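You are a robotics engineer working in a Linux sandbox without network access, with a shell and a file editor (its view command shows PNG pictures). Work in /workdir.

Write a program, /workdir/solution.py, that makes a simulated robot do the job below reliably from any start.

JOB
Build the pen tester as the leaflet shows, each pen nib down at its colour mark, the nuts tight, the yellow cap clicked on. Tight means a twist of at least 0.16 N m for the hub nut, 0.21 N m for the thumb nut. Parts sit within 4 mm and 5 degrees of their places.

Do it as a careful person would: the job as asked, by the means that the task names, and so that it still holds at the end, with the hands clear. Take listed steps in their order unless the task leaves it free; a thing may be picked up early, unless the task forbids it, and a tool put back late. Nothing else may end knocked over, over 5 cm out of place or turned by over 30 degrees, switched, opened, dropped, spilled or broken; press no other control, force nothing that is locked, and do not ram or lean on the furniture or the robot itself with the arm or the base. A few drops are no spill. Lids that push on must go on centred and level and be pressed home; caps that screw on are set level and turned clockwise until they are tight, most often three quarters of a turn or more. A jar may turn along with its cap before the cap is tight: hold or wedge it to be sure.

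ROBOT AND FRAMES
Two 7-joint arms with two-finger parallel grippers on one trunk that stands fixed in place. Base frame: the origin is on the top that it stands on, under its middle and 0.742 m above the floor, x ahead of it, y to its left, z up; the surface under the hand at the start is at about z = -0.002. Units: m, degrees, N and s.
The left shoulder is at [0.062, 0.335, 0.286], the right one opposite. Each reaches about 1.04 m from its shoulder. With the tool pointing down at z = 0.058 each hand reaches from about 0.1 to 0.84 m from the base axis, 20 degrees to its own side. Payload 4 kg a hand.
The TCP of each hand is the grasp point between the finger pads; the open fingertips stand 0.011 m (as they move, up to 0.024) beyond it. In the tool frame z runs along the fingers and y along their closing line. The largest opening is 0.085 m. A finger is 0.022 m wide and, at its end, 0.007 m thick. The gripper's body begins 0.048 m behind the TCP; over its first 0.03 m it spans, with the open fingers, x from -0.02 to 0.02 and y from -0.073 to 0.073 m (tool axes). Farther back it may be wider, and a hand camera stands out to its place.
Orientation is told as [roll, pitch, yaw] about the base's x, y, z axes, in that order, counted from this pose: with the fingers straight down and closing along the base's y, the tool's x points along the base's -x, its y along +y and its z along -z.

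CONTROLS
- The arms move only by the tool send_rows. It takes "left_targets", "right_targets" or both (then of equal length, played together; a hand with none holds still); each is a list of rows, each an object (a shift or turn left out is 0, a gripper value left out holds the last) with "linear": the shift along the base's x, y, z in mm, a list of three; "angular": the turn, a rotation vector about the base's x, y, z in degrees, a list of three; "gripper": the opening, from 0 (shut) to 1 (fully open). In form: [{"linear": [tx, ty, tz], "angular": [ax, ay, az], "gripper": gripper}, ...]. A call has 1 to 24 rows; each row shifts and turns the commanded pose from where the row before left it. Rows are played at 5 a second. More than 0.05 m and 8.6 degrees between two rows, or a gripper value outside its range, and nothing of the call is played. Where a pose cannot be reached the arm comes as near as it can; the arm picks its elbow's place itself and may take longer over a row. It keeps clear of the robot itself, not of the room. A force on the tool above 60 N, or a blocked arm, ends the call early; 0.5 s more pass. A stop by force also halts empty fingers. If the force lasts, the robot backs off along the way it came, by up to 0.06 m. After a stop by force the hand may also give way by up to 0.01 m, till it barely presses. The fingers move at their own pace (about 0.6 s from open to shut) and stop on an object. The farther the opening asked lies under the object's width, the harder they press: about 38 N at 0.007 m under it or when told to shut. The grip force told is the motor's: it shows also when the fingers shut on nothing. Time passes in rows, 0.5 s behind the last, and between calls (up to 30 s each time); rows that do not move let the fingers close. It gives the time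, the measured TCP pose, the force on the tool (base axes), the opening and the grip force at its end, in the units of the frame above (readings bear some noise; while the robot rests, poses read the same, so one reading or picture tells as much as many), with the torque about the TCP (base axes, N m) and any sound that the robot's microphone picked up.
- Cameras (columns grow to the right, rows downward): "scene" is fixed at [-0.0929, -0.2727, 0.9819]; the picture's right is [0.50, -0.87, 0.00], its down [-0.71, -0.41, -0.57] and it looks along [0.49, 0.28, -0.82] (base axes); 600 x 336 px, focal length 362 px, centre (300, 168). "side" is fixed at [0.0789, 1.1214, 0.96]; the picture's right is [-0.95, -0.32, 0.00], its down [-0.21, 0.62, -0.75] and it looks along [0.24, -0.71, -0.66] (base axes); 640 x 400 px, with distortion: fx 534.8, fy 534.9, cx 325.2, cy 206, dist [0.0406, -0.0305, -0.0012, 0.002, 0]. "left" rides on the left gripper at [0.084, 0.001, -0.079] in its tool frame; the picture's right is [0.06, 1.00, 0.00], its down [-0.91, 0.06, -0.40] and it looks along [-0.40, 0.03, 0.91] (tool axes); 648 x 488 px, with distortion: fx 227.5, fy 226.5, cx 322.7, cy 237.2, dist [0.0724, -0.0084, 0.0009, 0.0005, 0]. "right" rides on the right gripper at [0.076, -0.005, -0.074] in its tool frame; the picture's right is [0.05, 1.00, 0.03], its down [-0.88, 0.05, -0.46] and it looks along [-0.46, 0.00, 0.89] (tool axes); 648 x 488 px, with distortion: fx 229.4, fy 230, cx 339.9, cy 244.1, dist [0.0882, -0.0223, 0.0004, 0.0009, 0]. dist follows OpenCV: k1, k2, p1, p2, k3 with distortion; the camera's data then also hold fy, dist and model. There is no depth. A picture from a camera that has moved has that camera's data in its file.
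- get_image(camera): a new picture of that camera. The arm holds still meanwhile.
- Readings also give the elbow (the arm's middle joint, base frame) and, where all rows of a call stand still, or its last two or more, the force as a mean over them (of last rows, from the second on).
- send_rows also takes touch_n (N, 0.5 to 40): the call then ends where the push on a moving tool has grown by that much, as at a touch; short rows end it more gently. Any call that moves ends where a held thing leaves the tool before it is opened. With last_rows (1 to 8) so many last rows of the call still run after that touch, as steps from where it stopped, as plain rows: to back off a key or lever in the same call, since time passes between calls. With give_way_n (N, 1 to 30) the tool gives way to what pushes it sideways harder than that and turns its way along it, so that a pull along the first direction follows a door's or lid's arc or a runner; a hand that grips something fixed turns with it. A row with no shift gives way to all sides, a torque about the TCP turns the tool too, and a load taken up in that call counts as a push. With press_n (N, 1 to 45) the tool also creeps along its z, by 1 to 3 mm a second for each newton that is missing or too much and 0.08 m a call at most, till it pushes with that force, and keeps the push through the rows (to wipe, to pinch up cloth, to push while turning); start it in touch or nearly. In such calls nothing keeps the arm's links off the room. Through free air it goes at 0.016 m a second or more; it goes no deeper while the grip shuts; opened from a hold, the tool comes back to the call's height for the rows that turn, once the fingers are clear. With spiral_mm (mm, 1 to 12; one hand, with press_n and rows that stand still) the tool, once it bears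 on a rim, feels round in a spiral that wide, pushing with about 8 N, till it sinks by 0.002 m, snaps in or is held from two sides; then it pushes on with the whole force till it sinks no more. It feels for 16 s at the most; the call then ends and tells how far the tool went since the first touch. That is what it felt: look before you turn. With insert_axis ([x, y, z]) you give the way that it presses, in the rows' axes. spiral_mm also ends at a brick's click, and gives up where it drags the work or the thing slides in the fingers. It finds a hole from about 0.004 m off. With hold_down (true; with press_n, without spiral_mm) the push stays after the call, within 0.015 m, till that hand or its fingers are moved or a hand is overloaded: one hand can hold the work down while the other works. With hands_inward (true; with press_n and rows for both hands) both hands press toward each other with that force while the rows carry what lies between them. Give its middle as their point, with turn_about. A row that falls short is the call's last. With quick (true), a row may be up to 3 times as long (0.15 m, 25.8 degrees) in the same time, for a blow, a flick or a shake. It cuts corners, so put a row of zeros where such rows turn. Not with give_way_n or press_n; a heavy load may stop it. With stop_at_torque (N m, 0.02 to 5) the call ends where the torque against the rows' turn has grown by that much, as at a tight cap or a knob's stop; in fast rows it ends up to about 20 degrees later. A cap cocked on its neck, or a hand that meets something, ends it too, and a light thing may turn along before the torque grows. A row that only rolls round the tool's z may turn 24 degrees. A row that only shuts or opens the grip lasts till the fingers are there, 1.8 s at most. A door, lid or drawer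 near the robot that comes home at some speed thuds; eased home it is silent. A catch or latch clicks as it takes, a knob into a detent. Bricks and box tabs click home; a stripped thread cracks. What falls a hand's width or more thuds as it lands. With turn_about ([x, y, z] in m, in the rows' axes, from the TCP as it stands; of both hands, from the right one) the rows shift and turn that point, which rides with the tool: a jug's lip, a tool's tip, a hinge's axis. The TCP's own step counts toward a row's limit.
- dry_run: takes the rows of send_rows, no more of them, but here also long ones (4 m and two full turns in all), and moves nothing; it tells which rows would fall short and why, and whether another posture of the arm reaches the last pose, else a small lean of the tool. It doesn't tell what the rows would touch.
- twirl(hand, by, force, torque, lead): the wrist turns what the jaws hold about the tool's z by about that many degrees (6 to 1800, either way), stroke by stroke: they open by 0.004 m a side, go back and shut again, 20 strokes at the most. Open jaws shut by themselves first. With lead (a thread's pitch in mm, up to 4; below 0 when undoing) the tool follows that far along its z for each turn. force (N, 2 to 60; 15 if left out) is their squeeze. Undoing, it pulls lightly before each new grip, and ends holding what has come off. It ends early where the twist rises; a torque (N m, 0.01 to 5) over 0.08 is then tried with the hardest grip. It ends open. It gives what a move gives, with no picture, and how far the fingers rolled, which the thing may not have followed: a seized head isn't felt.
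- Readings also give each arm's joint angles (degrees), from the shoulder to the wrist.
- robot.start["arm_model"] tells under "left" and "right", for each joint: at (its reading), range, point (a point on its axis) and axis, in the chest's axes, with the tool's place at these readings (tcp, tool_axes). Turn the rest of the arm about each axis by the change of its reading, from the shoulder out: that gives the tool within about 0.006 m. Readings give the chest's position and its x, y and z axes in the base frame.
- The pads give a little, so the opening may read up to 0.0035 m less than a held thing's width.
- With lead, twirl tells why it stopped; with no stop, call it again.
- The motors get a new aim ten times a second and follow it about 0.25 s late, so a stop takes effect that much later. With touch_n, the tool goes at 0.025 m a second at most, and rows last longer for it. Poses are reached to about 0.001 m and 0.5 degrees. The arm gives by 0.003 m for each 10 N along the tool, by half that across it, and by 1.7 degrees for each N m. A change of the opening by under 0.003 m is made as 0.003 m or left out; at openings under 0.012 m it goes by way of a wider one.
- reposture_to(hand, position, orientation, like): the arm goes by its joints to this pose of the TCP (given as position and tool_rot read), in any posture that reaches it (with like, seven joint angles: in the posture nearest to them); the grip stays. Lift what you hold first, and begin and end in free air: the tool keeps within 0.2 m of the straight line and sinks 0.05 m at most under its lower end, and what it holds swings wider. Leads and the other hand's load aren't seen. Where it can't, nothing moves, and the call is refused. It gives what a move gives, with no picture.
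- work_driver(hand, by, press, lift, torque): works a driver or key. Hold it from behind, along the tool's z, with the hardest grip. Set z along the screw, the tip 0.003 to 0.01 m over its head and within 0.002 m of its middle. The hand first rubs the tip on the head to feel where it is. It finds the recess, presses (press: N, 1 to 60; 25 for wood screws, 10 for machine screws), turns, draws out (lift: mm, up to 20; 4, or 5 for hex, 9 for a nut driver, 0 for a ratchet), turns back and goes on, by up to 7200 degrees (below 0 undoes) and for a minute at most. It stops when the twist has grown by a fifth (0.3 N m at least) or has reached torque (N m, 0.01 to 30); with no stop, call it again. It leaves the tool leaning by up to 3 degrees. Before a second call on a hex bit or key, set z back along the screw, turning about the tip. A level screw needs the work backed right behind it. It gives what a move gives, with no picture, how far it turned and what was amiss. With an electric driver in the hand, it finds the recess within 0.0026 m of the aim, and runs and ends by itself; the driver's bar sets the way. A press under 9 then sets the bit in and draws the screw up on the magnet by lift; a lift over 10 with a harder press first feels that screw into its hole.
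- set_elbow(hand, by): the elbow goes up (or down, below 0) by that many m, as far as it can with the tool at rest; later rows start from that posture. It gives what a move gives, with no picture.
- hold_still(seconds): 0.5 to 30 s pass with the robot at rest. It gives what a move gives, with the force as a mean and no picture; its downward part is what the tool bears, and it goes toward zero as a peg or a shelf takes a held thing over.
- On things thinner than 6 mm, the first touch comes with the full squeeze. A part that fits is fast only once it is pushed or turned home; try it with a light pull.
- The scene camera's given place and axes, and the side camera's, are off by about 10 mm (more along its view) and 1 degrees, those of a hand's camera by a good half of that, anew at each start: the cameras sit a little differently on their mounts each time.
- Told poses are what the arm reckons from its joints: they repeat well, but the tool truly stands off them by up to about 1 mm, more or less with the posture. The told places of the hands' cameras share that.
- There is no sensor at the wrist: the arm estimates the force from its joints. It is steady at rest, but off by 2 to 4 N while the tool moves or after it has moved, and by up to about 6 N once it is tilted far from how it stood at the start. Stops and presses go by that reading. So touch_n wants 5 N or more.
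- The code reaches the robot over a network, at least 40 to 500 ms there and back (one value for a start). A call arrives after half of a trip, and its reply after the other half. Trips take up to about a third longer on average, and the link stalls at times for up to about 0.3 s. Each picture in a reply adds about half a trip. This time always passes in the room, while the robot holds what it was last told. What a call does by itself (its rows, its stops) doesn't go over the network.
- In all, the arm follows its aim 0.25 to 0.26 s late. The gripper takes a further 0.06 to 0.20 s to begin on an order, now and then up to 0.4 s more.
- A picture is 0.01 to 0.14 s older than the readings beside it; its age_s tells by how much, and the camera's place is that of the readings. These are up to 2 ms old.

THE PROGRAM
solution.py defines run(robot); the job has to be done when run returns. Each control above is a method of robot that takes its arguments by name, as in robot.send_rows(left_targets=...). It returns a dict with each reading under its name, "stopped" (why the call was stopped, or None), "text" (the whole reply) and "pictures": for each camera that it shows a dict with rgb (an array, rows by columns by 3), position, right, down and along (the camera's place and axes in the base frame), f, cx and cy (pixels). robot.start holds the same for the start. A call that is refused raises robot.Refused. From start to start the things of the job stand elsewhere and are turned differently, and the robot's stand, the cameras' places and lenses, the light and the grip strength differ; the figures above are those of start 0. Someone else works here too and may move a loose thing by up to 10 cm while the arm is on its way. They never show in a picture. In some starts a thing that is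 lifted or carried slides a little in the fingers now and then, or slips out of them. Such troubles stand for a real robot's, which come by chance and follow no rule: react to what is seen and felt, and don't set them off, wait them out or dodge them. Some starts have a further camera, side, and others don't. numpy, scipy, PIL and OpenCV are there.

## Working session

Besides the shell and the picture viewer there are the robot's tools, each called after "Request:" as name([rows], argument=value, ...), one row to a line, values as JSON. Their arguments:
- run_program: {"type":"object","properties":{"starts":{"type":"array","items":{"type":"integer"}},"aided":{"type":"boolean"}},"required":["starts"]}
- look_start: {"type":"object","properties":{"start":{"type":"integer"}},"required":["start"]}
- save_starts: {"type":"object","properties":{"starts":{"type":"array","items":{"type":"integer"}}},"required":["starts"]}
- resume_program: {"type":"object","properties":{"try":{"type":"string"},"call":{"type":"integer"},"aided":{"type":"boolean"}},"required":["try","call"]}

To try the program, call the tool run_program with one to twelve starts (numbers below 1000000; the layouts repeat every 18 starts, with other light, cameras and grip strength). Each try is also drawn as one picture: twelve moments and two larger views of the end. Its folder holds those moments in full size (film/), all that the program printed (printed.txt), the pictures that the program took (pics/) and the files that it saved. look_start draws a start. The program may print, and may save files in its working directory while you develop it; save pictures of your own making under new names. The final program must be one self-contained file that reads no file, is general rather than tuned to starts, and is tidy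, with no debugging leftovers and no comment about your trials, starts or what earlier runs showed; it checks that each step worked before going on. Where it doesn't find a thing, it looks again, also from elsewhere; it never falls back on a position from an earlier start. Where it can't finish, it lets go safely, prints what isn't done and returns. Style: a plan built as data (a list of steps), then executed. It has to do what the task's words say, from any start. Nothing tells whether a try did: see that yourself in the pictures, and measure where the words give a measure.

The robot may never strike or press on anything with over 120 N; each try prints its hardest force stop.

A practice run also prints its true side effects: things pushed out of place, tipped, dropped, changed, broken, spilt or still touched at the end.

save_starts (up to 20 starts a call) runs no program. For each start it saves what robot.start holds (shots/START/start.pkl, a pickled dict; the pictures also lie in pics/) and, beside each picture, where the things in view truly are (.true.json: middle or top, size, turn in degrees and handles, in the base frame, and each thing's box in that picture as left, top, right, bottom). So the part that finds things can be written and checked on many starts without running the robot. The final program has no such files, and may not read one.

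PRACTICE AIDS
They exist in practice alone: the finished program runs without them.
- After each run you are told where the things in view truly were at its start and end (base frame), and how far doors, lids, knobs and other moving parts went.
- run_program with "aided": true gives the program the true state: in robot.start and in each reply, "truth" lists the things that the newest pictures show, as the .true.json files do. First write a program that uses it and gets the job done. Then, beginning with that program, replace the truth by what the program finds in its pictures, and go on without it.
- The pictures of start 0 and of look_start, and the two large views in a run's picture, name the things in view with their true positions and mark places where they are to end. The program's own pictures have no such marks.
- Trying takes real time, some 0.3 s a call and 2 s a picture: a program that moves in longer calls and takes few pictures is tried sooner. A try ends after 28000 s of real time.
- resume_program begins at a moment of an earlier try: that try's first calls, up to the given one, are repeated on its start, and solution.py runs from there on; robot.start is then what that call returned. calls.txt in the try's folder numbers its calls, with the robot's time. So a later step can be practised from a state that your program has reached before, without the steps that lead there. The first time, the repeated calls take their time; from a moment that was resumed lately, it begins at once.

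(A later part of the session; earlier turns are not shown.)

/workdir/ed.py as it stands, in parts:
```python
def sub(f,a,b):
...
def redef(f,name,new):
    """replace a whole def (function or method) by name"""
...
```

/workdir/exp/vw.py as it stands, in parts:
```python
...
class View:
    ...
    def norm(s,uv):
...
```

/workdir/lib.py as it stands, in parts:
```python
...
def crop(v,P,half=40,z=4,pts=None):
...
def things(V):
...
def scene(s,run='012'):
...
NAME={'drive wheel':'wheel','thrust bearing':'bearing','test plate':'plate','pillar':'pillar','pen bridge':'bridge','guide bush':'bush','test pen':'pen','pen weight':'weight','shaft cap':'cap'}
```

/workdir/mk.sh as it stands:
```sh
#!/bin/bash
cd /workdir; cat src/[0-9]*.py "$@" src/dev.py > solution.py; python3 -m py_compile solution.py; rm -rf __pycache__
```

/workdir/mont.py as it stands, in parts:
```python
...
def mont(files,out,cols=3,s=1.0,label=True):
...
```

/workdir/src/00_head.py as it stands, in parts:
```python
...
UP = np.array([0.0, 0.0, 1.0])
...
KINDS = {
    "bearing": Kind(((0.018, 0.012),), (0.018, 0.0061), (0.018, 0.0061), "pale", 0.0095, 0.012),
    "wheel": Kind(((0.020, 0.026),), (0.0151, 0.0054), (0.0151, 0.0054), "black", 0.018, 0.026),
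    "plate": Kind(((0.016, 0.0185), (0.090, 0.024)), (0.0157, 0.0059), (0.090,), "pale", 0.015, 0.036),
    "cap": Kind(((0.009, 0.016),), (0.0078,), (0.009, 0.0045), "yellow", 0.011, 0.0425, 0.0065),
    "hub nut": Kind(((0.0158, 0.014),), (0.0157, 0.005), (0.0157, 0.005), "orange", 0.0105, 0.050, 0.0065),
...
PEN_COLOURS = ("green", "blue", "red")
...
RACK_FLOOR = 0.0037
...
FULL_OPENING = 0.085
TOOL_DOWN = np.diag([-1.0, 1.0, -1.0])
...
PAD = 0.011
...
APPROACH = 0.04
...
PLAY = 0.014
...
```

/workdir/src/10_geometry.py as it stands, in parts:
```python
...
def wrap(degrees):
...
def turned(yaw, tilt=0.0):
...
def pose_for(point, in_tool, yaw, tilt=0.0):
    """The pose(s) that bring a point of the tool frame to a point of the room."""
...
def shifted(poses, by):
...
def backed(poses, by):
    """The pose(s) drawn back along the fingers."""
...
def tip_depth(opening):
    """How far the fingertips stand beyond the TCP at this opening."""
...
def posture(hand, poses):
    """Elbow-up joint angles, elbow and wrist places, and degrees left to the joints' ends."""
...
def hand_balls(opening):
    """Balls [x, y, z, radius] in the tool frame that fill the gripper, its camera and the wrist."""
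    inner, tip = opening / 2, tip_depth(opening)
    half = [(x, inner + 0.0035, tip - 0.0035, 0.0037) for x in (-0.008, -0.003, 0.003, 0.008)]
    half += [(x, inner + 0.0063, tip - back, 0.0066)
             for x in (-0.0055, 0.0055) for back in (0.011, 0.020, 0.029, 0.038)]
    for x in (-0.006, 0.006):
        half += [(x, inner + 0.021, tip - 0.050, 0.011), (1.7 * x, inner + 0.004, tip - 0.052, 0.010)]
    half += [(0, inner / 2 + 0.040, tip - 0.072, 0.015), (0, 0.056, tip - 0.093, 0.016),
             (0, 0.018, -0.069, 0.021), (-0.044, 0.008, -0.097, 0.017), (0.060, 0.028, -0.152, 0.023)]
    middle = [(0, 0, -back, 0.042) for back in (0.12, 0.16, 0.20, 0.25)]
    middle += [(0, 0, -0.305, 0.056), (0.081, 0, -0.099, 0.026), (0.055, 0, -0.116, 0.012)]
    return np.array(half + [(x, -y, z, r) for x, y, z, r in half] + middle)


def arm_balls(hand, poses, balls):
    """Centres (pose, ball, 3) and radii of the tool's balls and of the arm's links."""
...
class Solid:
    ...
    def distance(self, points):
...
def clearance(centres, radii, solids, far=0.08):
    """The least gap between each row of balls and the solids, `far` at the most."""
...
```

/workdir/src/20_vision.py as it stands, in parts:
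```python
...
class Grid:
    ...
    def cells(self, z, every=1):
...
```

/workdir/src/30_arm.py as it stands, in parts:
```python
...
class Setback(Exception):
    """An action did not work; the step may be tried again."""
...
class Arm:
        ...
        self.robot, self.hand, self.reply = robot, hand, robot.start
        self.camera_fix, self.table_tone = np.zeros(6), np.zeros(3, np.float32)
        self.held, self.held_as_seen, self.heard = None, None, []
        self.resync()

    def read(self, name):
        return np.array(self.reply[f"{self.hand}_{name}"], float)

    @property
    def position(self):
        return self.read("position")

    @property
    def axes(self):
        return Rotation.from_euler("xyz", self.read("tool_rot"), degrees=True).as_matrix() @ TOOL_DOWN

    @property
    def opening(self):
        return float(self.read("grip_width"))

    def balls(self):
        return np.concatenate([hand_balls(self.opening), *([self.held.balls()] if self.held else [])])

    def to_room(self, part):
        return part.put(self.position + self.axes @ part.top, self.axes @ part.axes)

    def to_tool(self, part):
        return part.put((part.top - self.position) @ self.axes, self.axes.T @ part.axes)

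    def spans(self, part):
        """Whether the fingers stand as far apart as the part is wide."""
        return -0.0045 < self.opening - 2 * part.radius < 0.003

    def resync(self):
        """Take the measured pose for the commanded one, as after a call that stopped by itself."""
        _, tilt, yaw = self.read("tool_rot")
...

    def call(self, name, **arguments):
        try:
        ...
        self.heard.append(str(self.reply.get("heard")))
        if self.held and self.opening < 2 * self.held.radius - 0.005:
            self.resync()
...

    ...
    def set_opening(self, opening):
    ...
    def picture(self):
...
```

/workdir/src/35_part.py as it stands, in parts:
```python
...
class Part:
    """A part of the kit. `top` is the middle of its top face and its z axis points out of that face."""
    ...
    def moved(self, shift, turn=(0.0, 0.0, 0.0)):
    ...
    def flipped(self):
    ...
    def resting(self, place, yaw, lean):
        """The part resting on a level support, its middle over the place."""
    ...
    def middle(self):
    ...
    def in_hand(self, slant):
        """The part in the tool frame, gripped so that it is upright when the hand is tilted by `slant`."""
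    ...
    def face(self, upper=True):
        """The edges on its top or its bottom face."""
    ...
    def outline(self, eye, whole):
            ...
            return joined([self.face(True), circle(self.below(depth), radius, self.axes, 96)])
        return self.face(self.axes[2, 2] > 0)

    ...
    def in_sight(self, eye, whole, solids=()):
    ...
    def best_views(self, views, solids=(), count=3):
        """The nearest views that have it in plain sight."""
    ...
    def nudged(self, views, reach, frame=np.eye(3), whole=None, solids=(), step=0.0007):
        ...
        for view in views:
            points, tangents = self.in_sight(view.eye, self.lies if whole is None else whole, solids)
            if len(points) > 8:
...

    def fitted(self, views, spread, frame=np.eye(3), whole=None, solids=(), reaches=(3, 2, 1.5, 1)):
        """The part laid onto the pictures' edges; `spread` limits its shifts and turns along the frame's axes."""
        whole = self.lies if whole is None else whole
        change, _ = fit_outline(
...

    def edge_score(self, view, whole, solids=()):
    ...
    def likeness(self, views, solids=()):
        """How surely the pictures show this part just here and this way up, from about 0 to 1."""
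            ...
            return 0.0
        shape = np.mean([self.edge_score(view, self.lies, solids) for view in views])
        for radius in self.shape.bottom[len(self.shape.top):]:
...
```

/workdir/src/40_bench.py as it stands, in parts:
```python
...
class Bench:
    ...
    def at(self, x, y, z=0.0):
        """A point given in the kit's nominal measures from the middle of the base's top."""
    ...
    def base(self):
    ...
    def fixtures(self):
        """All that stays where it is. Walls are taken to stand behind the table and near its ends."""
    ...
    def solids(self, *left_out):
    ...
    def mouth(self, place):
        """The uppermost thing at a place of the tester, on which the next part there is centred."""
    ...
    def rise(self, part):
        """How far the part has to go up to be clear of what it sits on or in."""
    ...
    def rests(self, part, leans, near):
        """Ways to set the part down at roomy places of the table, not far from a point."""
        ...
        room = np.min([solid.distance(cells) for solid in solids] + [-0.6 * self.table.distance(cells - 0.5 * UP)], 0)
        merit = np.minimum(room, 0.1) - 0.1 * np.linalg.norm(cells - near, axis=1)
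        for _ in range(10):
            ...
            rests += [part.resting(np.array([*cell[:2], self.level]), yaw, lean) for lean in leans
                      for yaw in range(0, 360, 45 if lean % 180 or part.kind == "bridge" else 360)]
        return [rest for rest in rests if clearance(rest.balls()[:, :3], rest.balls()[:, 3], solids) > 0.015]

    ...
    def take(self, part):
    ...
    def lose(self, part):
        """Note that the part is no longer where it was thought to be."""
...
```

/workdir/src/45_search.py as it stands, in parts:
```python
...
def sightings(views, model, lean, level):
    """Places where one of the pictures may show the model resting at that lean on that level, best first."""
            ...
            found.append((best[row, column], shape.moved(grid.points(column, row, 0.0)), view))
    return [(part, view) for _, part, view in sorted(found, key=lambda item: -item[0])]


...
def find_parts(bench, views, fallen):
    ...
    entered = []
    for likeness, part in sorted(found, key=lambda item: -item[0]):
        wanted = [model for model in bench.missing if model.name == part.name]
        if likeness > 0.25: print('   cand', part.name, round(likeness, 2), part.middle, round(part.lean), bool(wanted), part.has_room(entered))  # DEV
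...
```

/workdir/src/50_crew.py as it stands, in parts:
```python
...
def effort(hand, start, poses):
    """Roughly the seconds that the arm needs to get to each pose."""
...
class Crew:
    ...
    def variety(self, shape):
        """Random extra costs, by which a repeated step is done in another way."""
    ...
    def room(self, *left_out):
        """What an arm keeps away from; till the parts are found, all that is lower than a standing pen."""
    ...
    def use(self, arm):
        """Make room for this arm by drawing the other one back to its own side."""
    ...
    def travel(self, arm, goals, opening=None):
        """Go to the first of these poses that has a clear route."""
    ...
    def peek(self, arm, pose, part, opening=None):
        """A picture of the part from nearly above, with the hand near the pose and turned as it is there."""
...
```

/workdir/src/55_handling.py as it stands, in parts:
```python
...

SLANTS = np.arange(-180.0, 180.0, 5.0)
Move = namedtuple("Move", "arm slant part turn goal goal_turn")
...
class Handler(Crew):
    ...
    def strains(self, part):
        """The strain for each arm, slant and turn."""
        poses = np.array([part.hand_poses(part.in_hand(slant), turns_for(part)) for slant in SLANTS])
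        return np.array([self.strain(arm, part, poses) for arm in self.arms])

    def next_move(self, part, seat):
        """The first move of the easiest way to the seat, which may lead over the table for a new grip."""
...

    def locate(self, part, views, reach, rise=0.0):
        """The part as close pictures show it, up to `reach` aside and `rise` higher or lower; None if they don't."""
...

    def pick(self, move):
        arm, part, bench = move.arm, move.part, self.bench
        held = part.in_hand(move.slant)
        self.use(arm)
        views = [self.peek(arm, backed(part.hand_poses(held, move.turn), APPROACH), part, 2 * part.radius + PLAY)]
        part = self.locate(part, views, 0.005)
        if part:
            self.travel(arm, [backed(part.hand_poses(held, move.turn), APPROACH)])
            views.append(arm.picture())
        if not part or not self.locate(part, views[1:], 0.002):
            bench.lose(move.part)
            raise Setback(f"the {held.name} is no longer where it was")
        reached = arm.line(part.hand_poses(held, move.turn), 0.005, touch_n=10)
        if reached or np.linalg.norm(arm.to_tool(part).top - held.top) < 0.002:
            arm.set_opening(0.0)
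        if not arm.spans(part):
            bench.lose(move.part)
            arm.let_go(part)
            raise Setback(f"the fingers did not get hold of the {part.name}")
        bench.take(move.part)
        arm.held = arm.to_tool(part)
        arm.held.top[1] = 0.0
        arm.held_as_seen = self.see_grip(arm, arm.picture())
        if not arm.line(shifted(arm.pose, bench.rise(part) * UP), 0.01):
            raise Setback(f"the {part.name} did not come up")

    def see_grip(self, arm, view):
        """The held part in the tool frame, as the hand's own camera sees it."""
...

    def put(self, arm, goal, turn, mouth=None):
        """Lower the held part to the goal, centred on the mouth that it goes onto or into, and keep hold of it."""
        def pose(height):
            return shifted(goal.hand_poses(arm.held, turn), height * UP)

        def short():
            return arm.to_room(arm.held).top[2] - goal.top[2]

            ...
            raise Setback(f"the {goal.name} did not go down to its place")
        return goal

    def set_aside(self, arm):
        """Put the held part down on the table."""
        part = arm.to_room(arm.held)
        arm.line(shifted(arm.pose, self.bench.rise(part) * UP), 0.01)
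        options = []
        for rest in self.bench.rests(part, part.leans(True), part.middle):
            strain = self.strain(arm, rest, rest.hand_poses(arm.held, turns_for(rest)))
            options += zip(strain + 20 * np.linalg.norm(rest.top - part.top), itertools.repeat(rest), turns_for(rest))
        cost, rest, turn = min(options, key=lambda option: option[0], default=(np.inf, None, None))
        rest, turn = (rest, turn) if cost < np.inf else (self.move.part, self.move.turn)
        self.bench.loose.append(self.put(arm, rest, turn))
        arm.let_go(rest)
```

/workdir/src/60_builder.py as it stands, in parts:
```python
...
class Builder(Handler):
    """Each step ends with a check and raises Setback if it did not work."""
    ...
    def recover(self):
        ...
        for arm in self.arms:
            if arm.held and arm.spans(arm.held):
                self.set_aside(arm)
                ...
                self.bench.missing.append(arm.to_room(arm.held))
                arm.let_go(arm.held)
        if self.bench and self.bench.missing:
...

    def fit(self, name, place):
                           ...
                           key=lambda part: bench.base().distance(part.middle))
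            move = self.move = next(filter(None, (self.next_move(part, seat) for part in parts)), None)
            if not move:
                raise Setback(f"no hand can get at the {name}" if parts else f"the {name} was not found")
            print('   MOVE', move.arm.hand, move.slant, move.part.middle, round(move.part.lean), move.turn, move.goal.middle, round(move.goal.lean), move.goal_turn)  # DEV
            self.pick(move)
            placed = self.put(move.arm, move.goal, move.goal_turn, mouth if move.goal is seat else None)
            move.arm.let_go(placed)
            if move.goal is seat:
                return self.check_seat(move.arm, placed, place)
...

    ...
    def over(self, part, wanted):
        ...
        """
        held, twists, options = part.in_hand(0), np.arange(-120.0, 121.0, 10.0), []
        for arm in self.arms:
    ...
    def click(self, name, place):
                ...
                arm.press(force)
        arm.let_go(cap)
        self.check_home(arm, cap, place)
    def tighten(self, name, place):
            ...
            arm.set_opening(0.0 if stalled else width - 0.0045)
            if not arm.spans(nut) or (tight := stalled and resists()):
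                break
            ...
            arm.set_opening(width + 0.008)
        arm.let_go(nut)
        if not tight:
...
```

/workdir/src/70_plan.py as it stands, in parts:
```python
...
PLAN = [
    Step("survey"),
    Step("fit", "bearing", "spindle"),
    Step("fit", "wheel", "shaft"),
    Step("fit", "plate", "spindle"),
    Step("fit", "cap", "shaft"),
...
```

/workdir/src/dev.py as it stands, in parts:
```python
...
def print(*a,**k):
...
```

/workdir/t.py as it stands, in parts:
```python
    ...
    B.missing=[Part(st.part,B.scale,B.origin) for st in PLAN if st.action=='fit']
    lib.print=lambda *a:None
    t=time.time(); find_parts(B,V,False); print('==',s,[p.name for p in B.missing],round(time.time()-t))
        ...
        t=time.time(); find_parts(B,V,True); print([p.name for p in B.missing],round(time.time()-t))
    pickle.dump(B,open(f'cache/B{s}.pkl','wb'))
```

```bash
cd /workdir && cat > t2.py <<'E'
import lib
from lib import *
for s in map(int,sys.argv[1:]):
    V,B0=scene(s); B=pickle.load(open(f'cache/B{s}.pkl','rb')); T=things(V); print('==',s)
    sol=[x for x in B.fixtures() if x not in B.rack]
    for m in B.missing:
        lv=B.level+(RACK_FLOOR*B.scale if m.kind=='pen' else 0)
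        S=sightings(V,m,0,lv)
        for t in T:
            if NAME.get(t['name'])==m.kind and not any(np.linalg.norm((p.middle-t['centre'])[:2])<.006 for p in B.loose):
                near=[(i,V.index(v),round(float(p.likeness([v])),2),((p.middle-t['centre'])[:2]*1000).round(1).tolist()) for i,(p,v) in enumerate(S) if np.linalg.norm((p.middle-t['centre'])[:2])<.008]
                p=m.resting(np.array([*t['centre'][:2],lv]),0,0); bv=p.best_views(V,sol)
                f=p.fitted(bv,[.002,.002,.0002,0,0,0],solids=sol) if bv else p
                print(m.name,t['centre'],len(S),near[:5],'views',[(V.index(v),round(float(np.linalg.norm(v.eye-p.top)),2),round(float(f.edge_score(v,False)),2),round(float(f.edge_score(v,True)),2)) for v in bv],round(f.likeness(bv,sol),2))
E
export OMP_NUM_THREADS=1; python3 t2.py 20 33 > o1.txt 2>&1 & python3 t2.py 27 35 > o2.txt 2>&1; wait; cat o1.txt o2.txt
```

```text
== 20
green pen [0.468, 0.623, 0.078] 3958 [(86, 21, 0.02, [-1.6, 0.7]), (126, 16, 0.03, [-2.8, 0.7]), (611, 17, 0.01, [-2.4, 4.3])] views [(16, 0.23, 0.65, 0.28), (21, 0.29, 0.58, 0.46)] 0.01
green pen [0.473, 0.682, 0.078] 3958 [(68, 16, 0.63, [-3.4, -0.3]), (70, 17, 0.56, [-3.0, 0.3]), (128, 21, 0.54, [-2.3, -0.5])] views [(17, 0.24, 0.56, 0.3), (16, 0.26, 0.62, 0.34), (21, 0.29, 0.58, 0.45)] 0.59
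red pen [0.468, 0.623, 0.078] 3958 [(86, 21, 0.58, [-1.6, 0.7]), (126, 16, 0.03, [-2.8, 0.7]), (611, 17, 0.36, [-2.4, 4.3])] views [(16, 0.23, 0.65, 0.28), (21, 0.29, 0.58, 0.46)] 0.55
red pen [0.473, 0.682, 0.078] 3958 [(68, 16, 0.03, [-3.4, -0.3]), (70, 17, 0.03, [-3.0, 0.3]), (128, 21, 0.02, [-2.3, -0.5])] views [(17, 0.24, 0.56, 0.3), (16, 0.26, 0.62, 0.34), (21, 0.29, 0.58, 0.45)] 0.01
== 33
pillar [0.401, -0.337, 0.031] 2990 [(28, 8, 0.63, [-0.1, 0.3]), (31, 15, 0.59, [0.1, 0.9]), (32, 7, 0.59, [-0.0, 0.9]), (55, 12, 0.55, [-0.7, 0.8]), (58, 13, 0.55, [-0.6, 1.2])] views [(15, 0.3, 0.61, 0.39), (7, 0.4, 0.6, 0.38), (8, 0.42, 0.64, 0.34)] 0.62
== 27
blue pen [0.724, 0.322, 0.074] 3090 [(148, 19, 0.41, [-0.3, 0.1])] views [(19, 0.22, 0.33, 0.3), (13, 0.6, 0.54, 0.33), (16, 0.84, 0.46, 0.31)] 0.44
== 35
pillar [0.369, -0.806, 0.031] 2580 [(44, 17, 0.56, [-0.5, -0.9]), (574, 16, 0.25, [1.2, -0.9])] views [(17, 0.27, 0.6, 0.43), (11, 0.78, 0.25, 0.35)] 0.43
```

```bash
cd /workdir && python3 - <<'E'
from ed import *
sub('45','''    return [(part, view) for _, part, view in sorted(found, key=lambda item: -item[0])]
''','''    scores, places = np.array([item[0] for item in found]), np.array([item[1].middle for item in found])

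    def backing(item):
        return item[0] + np.sort(scores[np.linalg.norm(places - item[1].middle, axis=1) < 0.004])[-2:].sum()

    return [item[1:] for item in sorted(found, key=backing, reverse=True)[:1000]]
''')
sub('45','most=14','most=24')
E
export OMP_NUM_THREADS=1; python3 t.py 18 20 34 > o1.txt 2>&1 & python3 t.py 27 35 33 > o2.txt 2>&1; wait; cat o1.txt o2.txt
cat > t2.py <<'E'
import lib
from lib import *
for s in map(int,sys.argv[1:]):
    log=pickle.load(open(f'runs/012_start{s}/log.pkl','rb'))
    b=Builder(types.SimpleNamespace(start=log[0][2])); B=b.bench=pickle.load(open(f'cache/B{s}.pkl','rb')); b.surveyed=True; print('==',s)
    out=[]; lib.print=lambda *a:out.append(a[1])
    for st in PLAN:
        if st.action=='read_marks':
            B.places.update({f'{c} mark':Part('hole',B.scale,B.at(x,0,.087)) for c,x in zip(PEN_COLOURS,(.059,-.04,-.078))})
        if st.action!='fit': continue
        m=B.mouth(st.place); seat=Part(st.part,B.scale,[*m.top[:2],B.origin[2]+KINDS[st.part if 'pen' not in st.part else 'pen'].seat*B.scale],B.axes)
        line=st.part+':'
        for k in range(5):
            t=time.time(); parts=sorted((p for p in B.loose if p.name==st.part),key=lambda p:B.base().distance(p.middle))
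            mv=next(filter(None,(b.next_move(p,seat) for p in parts)),None)
            if not mv: line+=' NONE'; B.built[st.place,seat.kind]=seat; break
            b.active=mv.arm
            line+=f' {mv.arm.hand[0]} s{mv.slant:.0f} c{out[-1]:.0f}'+(f' t{time.time()-t:.0f}' if time.time()-t>2 else ''); B.take(mv.part)
            if mv.goal is seat: B.built[st.place,seat.kind]=seat; break
            B.loose.append(mv.goal); line+=f' {mv.part.middle[:2].round(2)}->{mv.goal.middle[:2].round(2)} L{mv.goal.lean:.0f}'
        print(line,end=' | ')
    print()
E
python3 t2.py 18 20 34 > o1.txt 2>&1 & python3 t2.py 27 35 33 > o2.txt 2>&1; wait; cat o1.txt o2.txt
```

```text
== 18 ['weight'] 35
   cand weight 0.37 [0.5389 0.2192 0.0098] 0 True True
   cand weight 0.26 [0.5383 0.2186 0.0097] 180 False False
[] 30
== 20 [] 35
== 34 ['bush'] 36
   cand bush 0.43 [0.0721 0.0581 0.0053] 80 True True
   cand bush 0.43 [0.0721 0.0581 0.0053] 80 False False
   cand bush 0.25 [0.0854 0.0556 0.0085] 180 False False
[] 33
== 27 ['blue pen'] 35
['blue pen'] 14
== 35 [] 36
== 33 [] 36
== 18
bearing: r s0 c28 | wheel: r s0 c30 | plate: l s0 c28 | cap: r s0 c27 | hub nut: r s0 c26 | pillar: l s0 c33 | pillar: r s0 c33 | bridge: l s0 c27 | thumb nut: r s0 c29 | thumb nut: l s0 c26 | bush: l s0 c26 | bush: l s0 c26 | bush: l s-5 c34 | green pen: l s0 c29 | blue pen: l s0 c29 | red pen: l s0 c29 | weight: l s0 c28 | weight: l s0 c28 | weight: l s5 c28 | 
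== 20
bearing: r s0 c31 | wheel: r s0 c27 | plate: l s-15 c39 | cap: r s0 c28 | hub nut: r s0 c28 | pillar: l s0 c34 | pillar: l s0 c33 | bridge: l s0 c28 | thumb nut: l s0 c27 | thumb nut: r s-5 c32 | bush: l s0 c27 | bush: l s0 c27 | bush: l s0 c27 | green pen: l s0 c31 | blue pen: l s0 c31 | red pen: l s0 c31 | weight: r s0 c30 | weight: l s0 c29 | weight: l s-20 c42 | 
== 34
bearing: l s0 c32 | wheel: l s-5 c35 | plate: l s0 c28 | cap: l s-10 c36 | hub nut: l s0 c27 | pillar: l s0 c33 | pillar: l s-10 c41 | bridge: r s15 c38 | thumb nut: l s0 c26 | thumb nut: l s0 c27 | bush: l s140 c120 t6 [ 0.18 -0.09]->[-0.1  -0.15] L80 l s0 c26 t3 | bush: l s-15 c58 t6 | bush: NONE | green pen: l s0 c30 | blue pen: l s0 c30 | red pen: l s0 c30 | weight: r s0 c28 | weight: r s0 c28 | weight: l s0 c30 | 
== 27
bearing: l s0 c29 | wheel: l s15 c40 | plate: l s0 c27 | cap: l s0 c28 | hub nut: l s-20 c42 | pillar: l s0 c33 | pillar: l s0 c33 | bridge: r s0 c29 | thumb nut: l s0 c27 | thumb nut: l s0 c26 | bush: l s0 c28 | bush: l s0 c26 | bush: l s-10 c34 | green pen: l s10 c38 | blue pen: NONE | red pen: l s5 c34 | weight: l s0 c29 | weight: l s0 c28 | weight: l s0 c27 | 
== 35
bearing: r s0 c29 | wheel: r s0 c32 | plate: r s0 c28 | cap: l s10 c35 | hub nut: r s0 c27 | pillar: r s0 c33 | pillar: r s0 c33 | bridge: r s0 c27 | thumb nut: r s0 c26 | thumb nut: r s0 c27 | bush: r s0 c27 | bush: l s0 c26 | bush: l s-5 c31 | green pen: r s0 c30 | blue pen: r s0 c30 | red pen: r s0 c30 | weight: l s-15 c41 | weight: l s-10 c36 | weight: r s0 c28 | 
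== 33
bearing: r s-10 c39 | wheel: l s0 c28 | plate: l s-5 c30 | cap: l s-20 c44 | hub nut: r s0 c30 | pillar: r s0 c34 | pillar: r s-10 c42 | bridge: r s-15 c46 | thumb nut: r s0 c28 | thumb nut: r s0 c31 | bush: r s140 c125 t3 [ 0.41 -0.44]->[ 0.29 -0.59] L80 r s-10 c37 | bush: r s-15 c60 t2 | bush: r s0 c27 | green pen: r s0 c30 | blue pen: r s0 c29 | red pen: r s0 c29 | weight: r s0 c30 | weight: r s0 c28 | weight: r s0 c28 | 
```

```bash
cd /workdir && cat > t3.py <<'E'
import lib
from lib import *
ims=[]
for s in (18,20,34,27,35,33):
    V,B0=scene(s); B=pickle.load(open(f'cache/B{s}.pkl','rb')); T=things(V)
    for p in B.loose:
        t=[t for t in T if NAME.get(t['name'])==p.kind and np.linalg.norm(p.middle-t['centre'])<.02]
        if 'nut' in p.kind: continue
        if not t or abs(t[0]['tilt']-p.lean)>5 or p.lean>5 or np.linalg.norm((p.middle-t[0]['centre'])[:2])>.003: print(s,p.name,p.middle,round(p.lean),round(p.yaw),t[:1])
        if p.lean>5 or (s==18 and p.kind=='weight' and p.top[0]>.53 and p.top[1]<.3):
            for v in p.best_views(V,B.solids(p))[:3]: ims.append(crop(v,p.middle,30 if not p.lies else 75,5 if not p.lies else 2))
mont(ims,'view/m.png',6)
E
python3 t3.py
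```

```text
34 bush [ 0.1755 -0.0886  0.0084] 180 0 [{'name': 'guide bush', 'centre': [0.176, -0.089, 0.01], 'size': [0.029, 0.029, 0.033], 'yaw': -150.0, 'tilt': 0, 'foot_top_z': [-0.007, 0.026]}]
34 bush [0.0721 0.0581 0.0053] 80 -225 [{'name': 'guide bush', 'centre': [0.073, 0.057, 0.006], 'size': [0.029, 0.029, 0.033], 'yaw': -125.0, 'tilt': 80, 'foot_top_z': [-0.017, 0.029]}]
33 bush [ 0.4087 -0.4356  0.0118] 180 0 [{'name': 'guide bush', 'centre': [0.409, -0.435, 0.012], 'size': [0.028, 0.028, 0.032], 'yaw': -115.0, 'tilt': 0, 'foot_top_z': [-0.004, 0.028]}]
```

View /workdir/view/m.png

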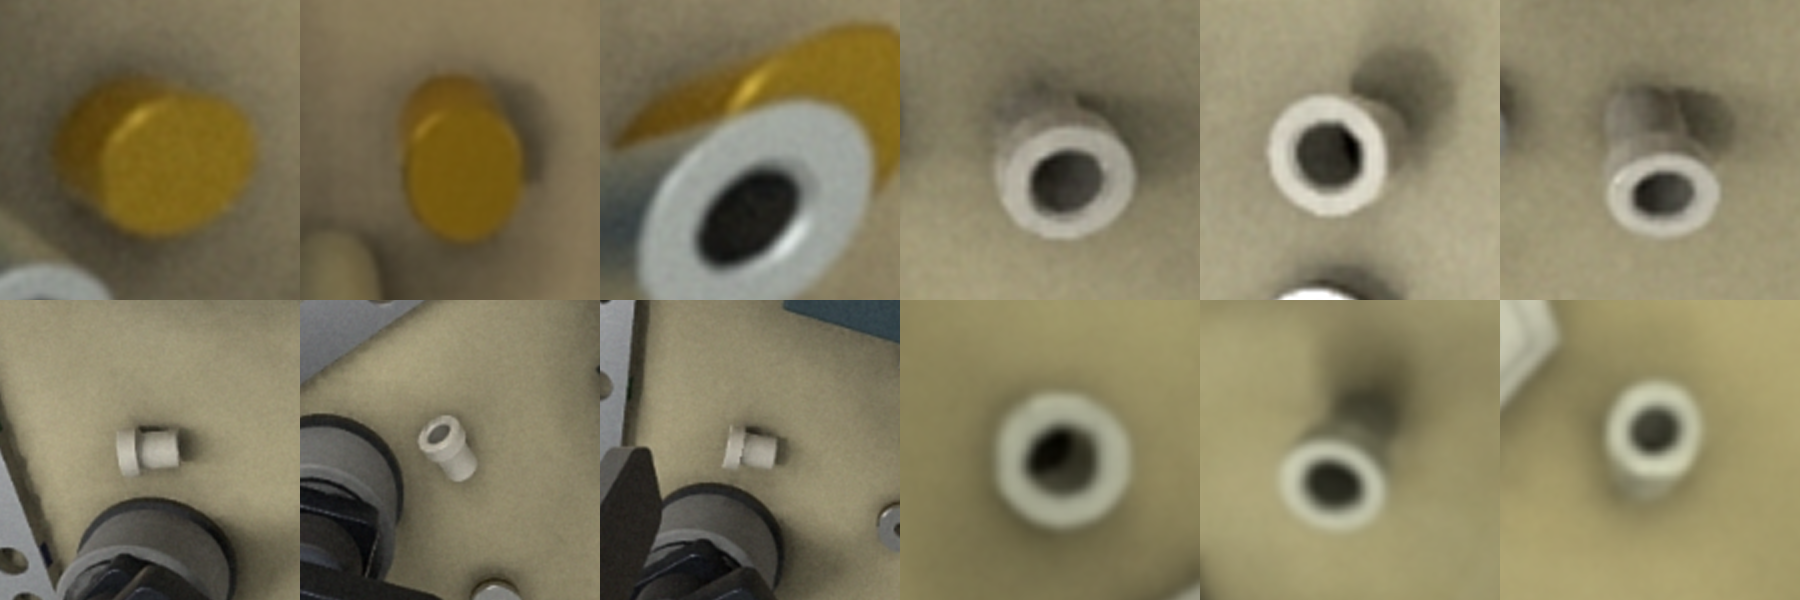

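```bash
cd /workdir && python3 - <<'E'
from ed import *
redef('35','in_hand','''
    @property
    def width(self):
        """For a part in the tool frame: how far apart it keeps the fingers."""
        return self.height if abs(self.axes[1, 2]) > 0.7 else 2 * self.radius

    def by_sides(self, slant):
        """The part in the tool frame, gripped so that it is upright when the hand is tilted by `slant`."""
        sine, cosine = math.sin(math.radians(slant)), math.cos(math.radians(slant))
        depth = (self.sections[0][2] / 2 if abs(cosine) < 0.3
                 else self.shape.grip * self.scale - PAD * abs(sine) if cosine > 0 else 0.0025 + PAD * abs(sine))
        past = (min(self.radius - 0.002, 0.013) - PAD * abs(cosine)) * (abs(sine) > 0.3)
        axes = TOOL_DOWN @ turned(0, -slant)
        return self.put(tip_depth(2 * self.radius) * UP + axes @ [past * np.sign(sine), 0, depth], axes)

    def by_ends(self, yaw):
        part = self.put(np.zeros(3), turned(yaw, 90))
        return part.moved((tip_depth(self.height) - 0.3 * self.sections[-1][0]) * UP - part.middle)

    def grips(self):
        """All the ways to hold it."""
        grips = [self.by_sides(slant) for slant in range(-180, 180, 5)]
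        if self.kind == "bridge":
            return grips + [grip.put(grip.top, grip.axes * [-1, -1, 1]) for grip in grips]
        return grips + [self.by_ends(yaw) for yaw in (-90, 90) if self.height < FULL_OPENING - 0.003]
''')
redef('35','hand_poses','''
    def hand_poses(self, grip):
        """The poses at which a hand with that grip has the part just here."""
        x, y, z = grip.axes[:, 2]
        slant = math.degrees(math.atan2(x, -z))
        if abs(y) > 0.7:
            turns, tilts = -math.copysign(90, y), np.arange(-30, 31, 5) if self.lies else np.zeros(0)
        elif self.kind == "bridge":
            turns, tilts = np.array([180 * (grip.axes[1, 1] < 0)]), slant
        elif self.lies:
            turns, tilts = np.array([0, 180]), slant + np.array([self.lean, -self.lean])
        else:
            turns, tilts = np.arange(0, 360, 15), slant + self.lean
        return pose_for(self.middle, grip.middle, wrap(self.yaw + turns), wrap(tilts))
''')
sub('35','''    @property
    def lying_lean(self):''','''    @property
    def fallen(self):
        return self.lean > 30

    @property
    def lying_lean(self):''')
sub('35','self.in_sight(view.eye, self.lies if whole is None else whole, solids)','self.in_sight(view.eye, self.fallen if whole is None else whole, solids)')
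sub('35','whole = self.lies if whole is None else whole','whole = self.fallen if whole is None else whole')
sub('35','self.edge_score(view, self.lies, solids)','self.edge_score(view, self.fallen, solids)')
sub('35','        return self.face(self.axes[2, 2] > 0)','        return self.face(self.lean < 90)')
sub('45','sorted(found, key=lambda item: -item[0]):\n        wanted','sorted(found, key=lambda item: -item[0] * (0.85 if item[1].fallen else 1)):\n        wanted')
sub('30','''    def spans(self, part):
        """Whether the fingers stand as far apart as the part is wide."""
        return -0.0045 < self.opening - 2 * part.radius < 0.003''','''    def spans(self, width):
        """Whether the fingers stand as they do on a part of that width."""
        return -0.0045 < self.opening - width < 0.003''')
sub('30','self.opening < 2 * self.held.radius - 0.005','self.opening < self.held.width - 0.005')
redef('30','let_go','''
    def let_go(self, width):
        self.held = None
        self.set_opening(max(self.opening + 0.004, width + 0.01))
        self.line(backed(self.pose, APPROACH), 0.01)
''')
sub('10','    inner, tip = opening / 2, tip_depth(opening)\n','    opening = min(opening, FULL_OPENING)\n    inner, tip = opening / 2, tip_depth(opening)\n')
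s=open('src/55_handling.py').read()
a=s.index('SLANTS ='); b=s.index('    def locate')
s=s[:a]+'''# A part goes from `start` to `goal` in one grip; `first` and `last` number the hand's poses there.
Move = namedtuple("Move", "arm grip start first goal last")


class Handler(Crew):
    """The crew at work on single parts."""

    move = None

    def strain(self, arm, part, poses, width):
        """How awkward it is to grip or release the part at each pose; infinite where it cannot be done."""
        stations = np.array([poses, backed(poses, APPROACH / 2), backed(poses, APPROACH),
                             shifted(poses, self.bench.rise(part) * UP)])
        slack = posture(arm.hand, stations)[3].min(0)
        able, strain = (slack > 0) & (np.abs(poses[:, 4] - 15) < 61), np.full(len(poses), np.inf)
        if able.any():
            centres, radii = arm_balls(arm.hand, stations[:, able].reshape(-1, 5), hand_balls(width + PLAY))
            fingers, solids = radii < 0.007, self.room(part)
            floor = part.lowest + 0.0015 if part.fallen else part.top[2] - part.shape.grip * part.scale
            higher = [solid for solid in solids if solid.ceiling > floor]
            gaps = np.minimum(clearance(centres[:, fingers], radii[fingers], higher, 0.02) * 2,
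                              clearance(centres[:, ~fingers], radii[~fingers], solids + part.solids(), 0.04))
            gaps = gaps.reshape(len(stations), -1).min(0)
            strain[able] = np.where(gaps > 0.002, 0.08 / np.maximum(gaps, 0.002) + 30 / (slack[able] + 3)
                                    + 0.3 * np.abs(poses[able, 4]), np.inf)
        return strain

    def strains(self, part, grips):
        """For each grip, the strain on each arm at each of its poses."""
        strains = []
        for width, alike in itertools.groupby(grips, lambda grip: grip.width):
            poses = [part.hand_poses(grip) for grip in alike]
            strain = np.array([self.strain(arm, part, np.concatenate(poses), width) for arm in self.arms])
            strains += np.split(strain, np.cumsum([len(some) for some in poses])[:-1], axis=1)
        return strains

    def next_move(self, part, seat):
        """The first move of the easiest way to the seat, which may lead over the table for a new grip."""
        starts = [part, part.flipped()] if part.reversible and part.lies else [part]
        cost, move = self.easiest_way(starts, [seat])
        if cost > 60:
            leans = [lean for lean in part.leans(part.fallen or part.kind == "pen") if lean < 180]
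            cost, move = self.easiest_way(starts, [seat, *self.bench.rests(part, leans, (part.top + seat.top) / 2)])
        print('   move total', round(cost, 1))  # DEV
        return move

    def easiest_way(self, starts, goals):
        """The cost and the first move of the best way from one of the starts to the first goal, by the others."""
        grips = goals[0].grips()
        strains = [self.strains(stop, grips) for stop in (*goals, *starts)]
        for strain, grip in zip(strains[0], grips):
            strain[:, 180 - grip.lean > 2400 * grip.shape.grip] = np.inf
        least = np.array([[strain.min(1, initial=np.inf) for strain in row] for row in strains])
        hops = least[:, None] + least[:len(goals)] + [20 + 2 * (arm is not self.active) for arm in self.arms]
        to_go = np.array([0.0] + [np.inf] * (len(goals) - 1))
        for _ in range(3):
            to_go = np.minimum(to_go, (hops[:len(goals)].min((2, 3)) + to_go).min(1))
        totals = hops[len(goals):] + to_go[:, None, None] + self.variety(hops.shape[1:])
        if totals.min() == np.inf:
            return np.inf, None
        start, goal, way, hand = np.unravel_index(totals.argmin(), totals.shape)
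        arm, grip = self.arms[hand], grips[way]
        taking, leaving = starts[start].hand_poses(grip)[:, None], goals[goal].hand_poses(grip)
        cost = strains[len(goals) + start][way][hand, :, None] + strains[goal][way][hand]
        cost += 0.3 * (effort(arm.hand, arm.pose, taking) + effort(arm.hand, taking, leaving)) + self.variety(cost.shape)
        first, last = np.unravel_index(cost.argmin(), cost.shape)
        return totals.min(), Move(arm, grip, starts[start], first, goals[goal], last)

'''+s[b:]
open('src/55_handling.py','w').write(s)
redef('55','pick','''
    def pick(self, move):
        arm, grip, bench, self.move = move.arm, move.grip, self.bench, move
        self.use(arm)
        above = backed(move.start.hand_poses(grip)[move.first], APPROACH)
        part = self.locate(move.start, [self.peek(arm, above, move.start, grip.width + PLAY)], 0.005)
        if part:
            self.travel(arm, [backed(part.hand_poses(grip)[move.first], APPROACH)])
        if not part or not self.locate(part, [arm.picture()], 0.002):
            bench.lose(move.start)
            raise Setback(f"the {grip.name} is no longer where it was")
        arm.line(part.hand_poses(grip)[move.first], 0.005, touch_n=10)
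        if np.linalg.norm(arm.to_tool(part).middle - grip.middle) < 0.004:
            arm.set_opening(0.0)
        if not arm.spans(grip.width):
            bench.lose(move.start)
            arm.let_go(grip.width)
            raise Setback(f"the fingers did not get hold of the {part.name}")
        bench.take(move.start)
        arm.held = arm.to_tool(part).moved([0, -arm.to_tool(part).middle[1], 0])
        arm.held_as_seen = self.see_grip(arm, arm.picture())
        if not arm.line(shifted(arm.pose, bench.rise(part) * UP), 0.01):
            raise Setback(f"the {part.name} did not come up")
''')
sub('55','def put(self, arm, goal, turn, mouth=None):','def put(self, arm, goal, number, mouth=None):')
sub('55','goal.hand_poses(arm.held, turn)','goal.hand_poses(arm.held)[number]')
sub('55','arm.to_room(arm.held).top[2] - goal.top[2]','arm.to_room(arm.held).middle[2] - goal.middle[2]')
sub('55',''' that it goes onto or into, and keep hold of it."""''',''' that it goes onto or into, and leave it."""''')
sub('55','''        return goal

''','''        arm.let_go(arm.held.width)
        return goal

''')
redef('55','set_aside','''
    def set_aside(self, arm):
        """Put the held part down on the table, or else back where it was taken."""
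        part = arm.to_room(arm.held)
        arm.line(shifted(arm.pose, self.bench.rise(part) * UP), 0.01)
        options = [(1e9, self.move.start, self.move.first)]
        for rest in self.bench.rests(part, part.leans(self.move.start.fallen), part.middle):
            strain = self.strain(arm, rest, rest.hand_poses(arm.held), arm.held.width)
            options += [(cost + 20 * np.linalg.norm(rest.top - part.top), rest, n) for n, cost in enumerate(strain)]
        _, rest, number = min(options, key=lambda option: option[0])
        self.bench.loose.append(self.put(arm, rest, number))
''')
sub('60','arm.held and arm.spans(arm.held)','arm.held and arm.spans(arm.held.width)')
sub('60','arm.let_go(arm.held)','arm.let_go(arm.held.width)')
sub('60','move = self.move = next(','move = next(')
sub('60',"move.arm.hand, move.slant, move.part.middle, round(move.part.lean), move.turn, move.goal.middle, round(move.goal.lean), move.goal_turn)","move.arm.hand, move.start.hand_poses(move.grip)[move.first], round(move.start.lean), move.goal.hand_poses(move.grip)[move.last], round(move.goal.lean))")
sub('60','move.goal_turn, mouth','move.last, mouth')
sub('60','            move.arm.let_go(placed)\n','')
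sub('60','part.in_hand(0)','part.by_sides(0)')
sub('60','arm.let_go(cap)','arm.let_go(2 * cap.radius)')
sub('60','arm.let_go(nut)','arm.let_go(width)')
sub('60','arm.spans(nut)','arm.spans(width)')
sub('/workdir/t2.py','s{mv.slant:.0f}','s{180-mv.grip.lean:.0f}')
s=open('t2.py').read().replace('mv.part','mv.start'); open('t2.py','w').write(s)
sub('/workdir/t.py',"lib.print=lambda *a:None","lib.print=lambda *a:print(*a) if a[1]=='bush' or a[4]>0 else None")
E
export OMP_NUM_THREADS=1; (python3 t.py 34; python3 t2.py 34) > o1.txt 2>&1 & (python3 t.py 33; python3 t2.py 33) > o2.txt 2>&1; wait; cat o1.txt o2.txt
```

```text
   cand bush 0.74 [0.6307 0.4196 0.0084] 0 True True
   cand bush 0.7 [ 0.1756 -0.089   0.0084] 0 True True
   cand bush 0.47 [0.3577 0.4263 0.0085] 0 True False
   cand bush 0.33 [0.3606 0.4294 0.0085] 0 True False
   cand bush 0.39 [0.6301 0.4228 0.0085] 180 True False
   cand bush 0.37 [ 0.1746 -0.0882  0.0085] 180 True False
   cand weight 0.36 [0.2028 0.2484 0.0035] 180 False False
   cand weight 0.35 [0.7023 0.279  0.0036] 180 False False
   cand cap 0.34 [-0.0254 -0.1091 -0.0004] 180 False False
   cand weight 0.34 [ 0.2394 -0.0407  0.0034] 180 False False
== 34 ['bush'] 43
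   cand bush 0.43 [0.0721 0.0581 0.0053] 80 True True
   cand bush 0.43 [0.0721 0.0581 0.0053] 80 False False
[] 36
== 34
bearing: l s0 c34 | wheel: l s5 c35 | plate: l s0 c28 | cap: l s10 c36 | hub nut: l s0 c27 | pillar: l s0 c33 | pillar: l s10 c41 | bridge: r s15 c40 | thumb nut: l s0 c28 | thumb nut: l s0 c27 | bush: r s90 c99 t5 [0.07 0.06]->[-0.18 -0.11] L80 l s0 c29 | bush: l s0 c26 | bush: l s15 c60 | green pen: l s0 c30 | blue pen: l s0 c30 | red pen: l s0 c30 | weight: r s0 c30 | weight: r s0 c28 | weight: l s0 c32 | 
   cand bush 0.73 [0.3316 0.2722 0.0118] 0 True True
   cand bush 0.72 [ 0.155  -0.5148  0.012 ] 0 True True
   cand bush 0.68 [ 0.4087 -0.4354  0.0119] 0 True True
   cand bush 0.53 [0.3315 0.2722 0.0118] 180 False False
   cand bush 0.43 [ 0.1888 -0.0612  0.0119] 0 False False
   cand bush 0.43 [ 0.1885 -0.0659  0.0119] 0 False False
   cand bush 0.42 [ 0.1551 -0.515   0.0118] 180 False False
   cand weight 0.41 [ 0.3266 -0.7472  0.007 ] 180 False False
   cand weight 0.4 [0.3849 0.2508 0.0071] 180 False False
   cand bush 0.38 [ 0.41   -0.4351  0.0118] 180 False False
   cand bush 0.31 [ 0.1872 -0.0571  0.0119] 180 False False
   cand cap 0.3 [ 0.1396 -0.3072  0.0035] 180 False False
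   cand weight 0.3 [ 0.4077 -0.2589  0.0071] 180 False False
   cand bush 0.25 [ 0.1859 -0.0572  0.0118] 0 False False
   cand bush 0.27 [ 0.1847 -0.0673  0.0119] 180 False False
== 33 [] 42
== 33
bearing: r s10 c41 | wheel: l s0 c30 | plate: r s0 c32 | cap: l s20 c46 | hub nut: r s0 c32 | pillar: r s0 c34 | pillar: r s10 c42 | bridge: r s15 c46 | thumb nut: r s0 c28 | thumb nut: r s0 c31 | bush: r s0 c29 | bush: r s10 c36 | bush: r s0 c27 | green pen: r s0 c31 | blue pen: r s0 c30 | red pen: r s0 c29 | weight: r s0 c31 | weight: r s0 c28 | weight: r s0 c28 | 
```

```bash
cd /workdir && python3 - <<'E'
from ed import *
sub('40','merit = np.minimum(room, 0.1) - 0.1 * np.linalg.norm(cells - near, axis=1)','merit = np.minimum(room, 0.1) * (cells[:, 0] > 0.1) - 0.1 * np.linalg.norm(cells - near, axis=1)')
sub('40','45 if lean % 180','30 if lean % 180')
E
python3 t2.py 34 | tr '|' '\n' | grep bush; ./mk.sh
```

```text
 bush: r s90 c108 t6 [0.07 0.06]->[0.32 0.45] L80 l s15 c64 t5 
 bush: l s0 c26 
 bush: l s0 c26 
```

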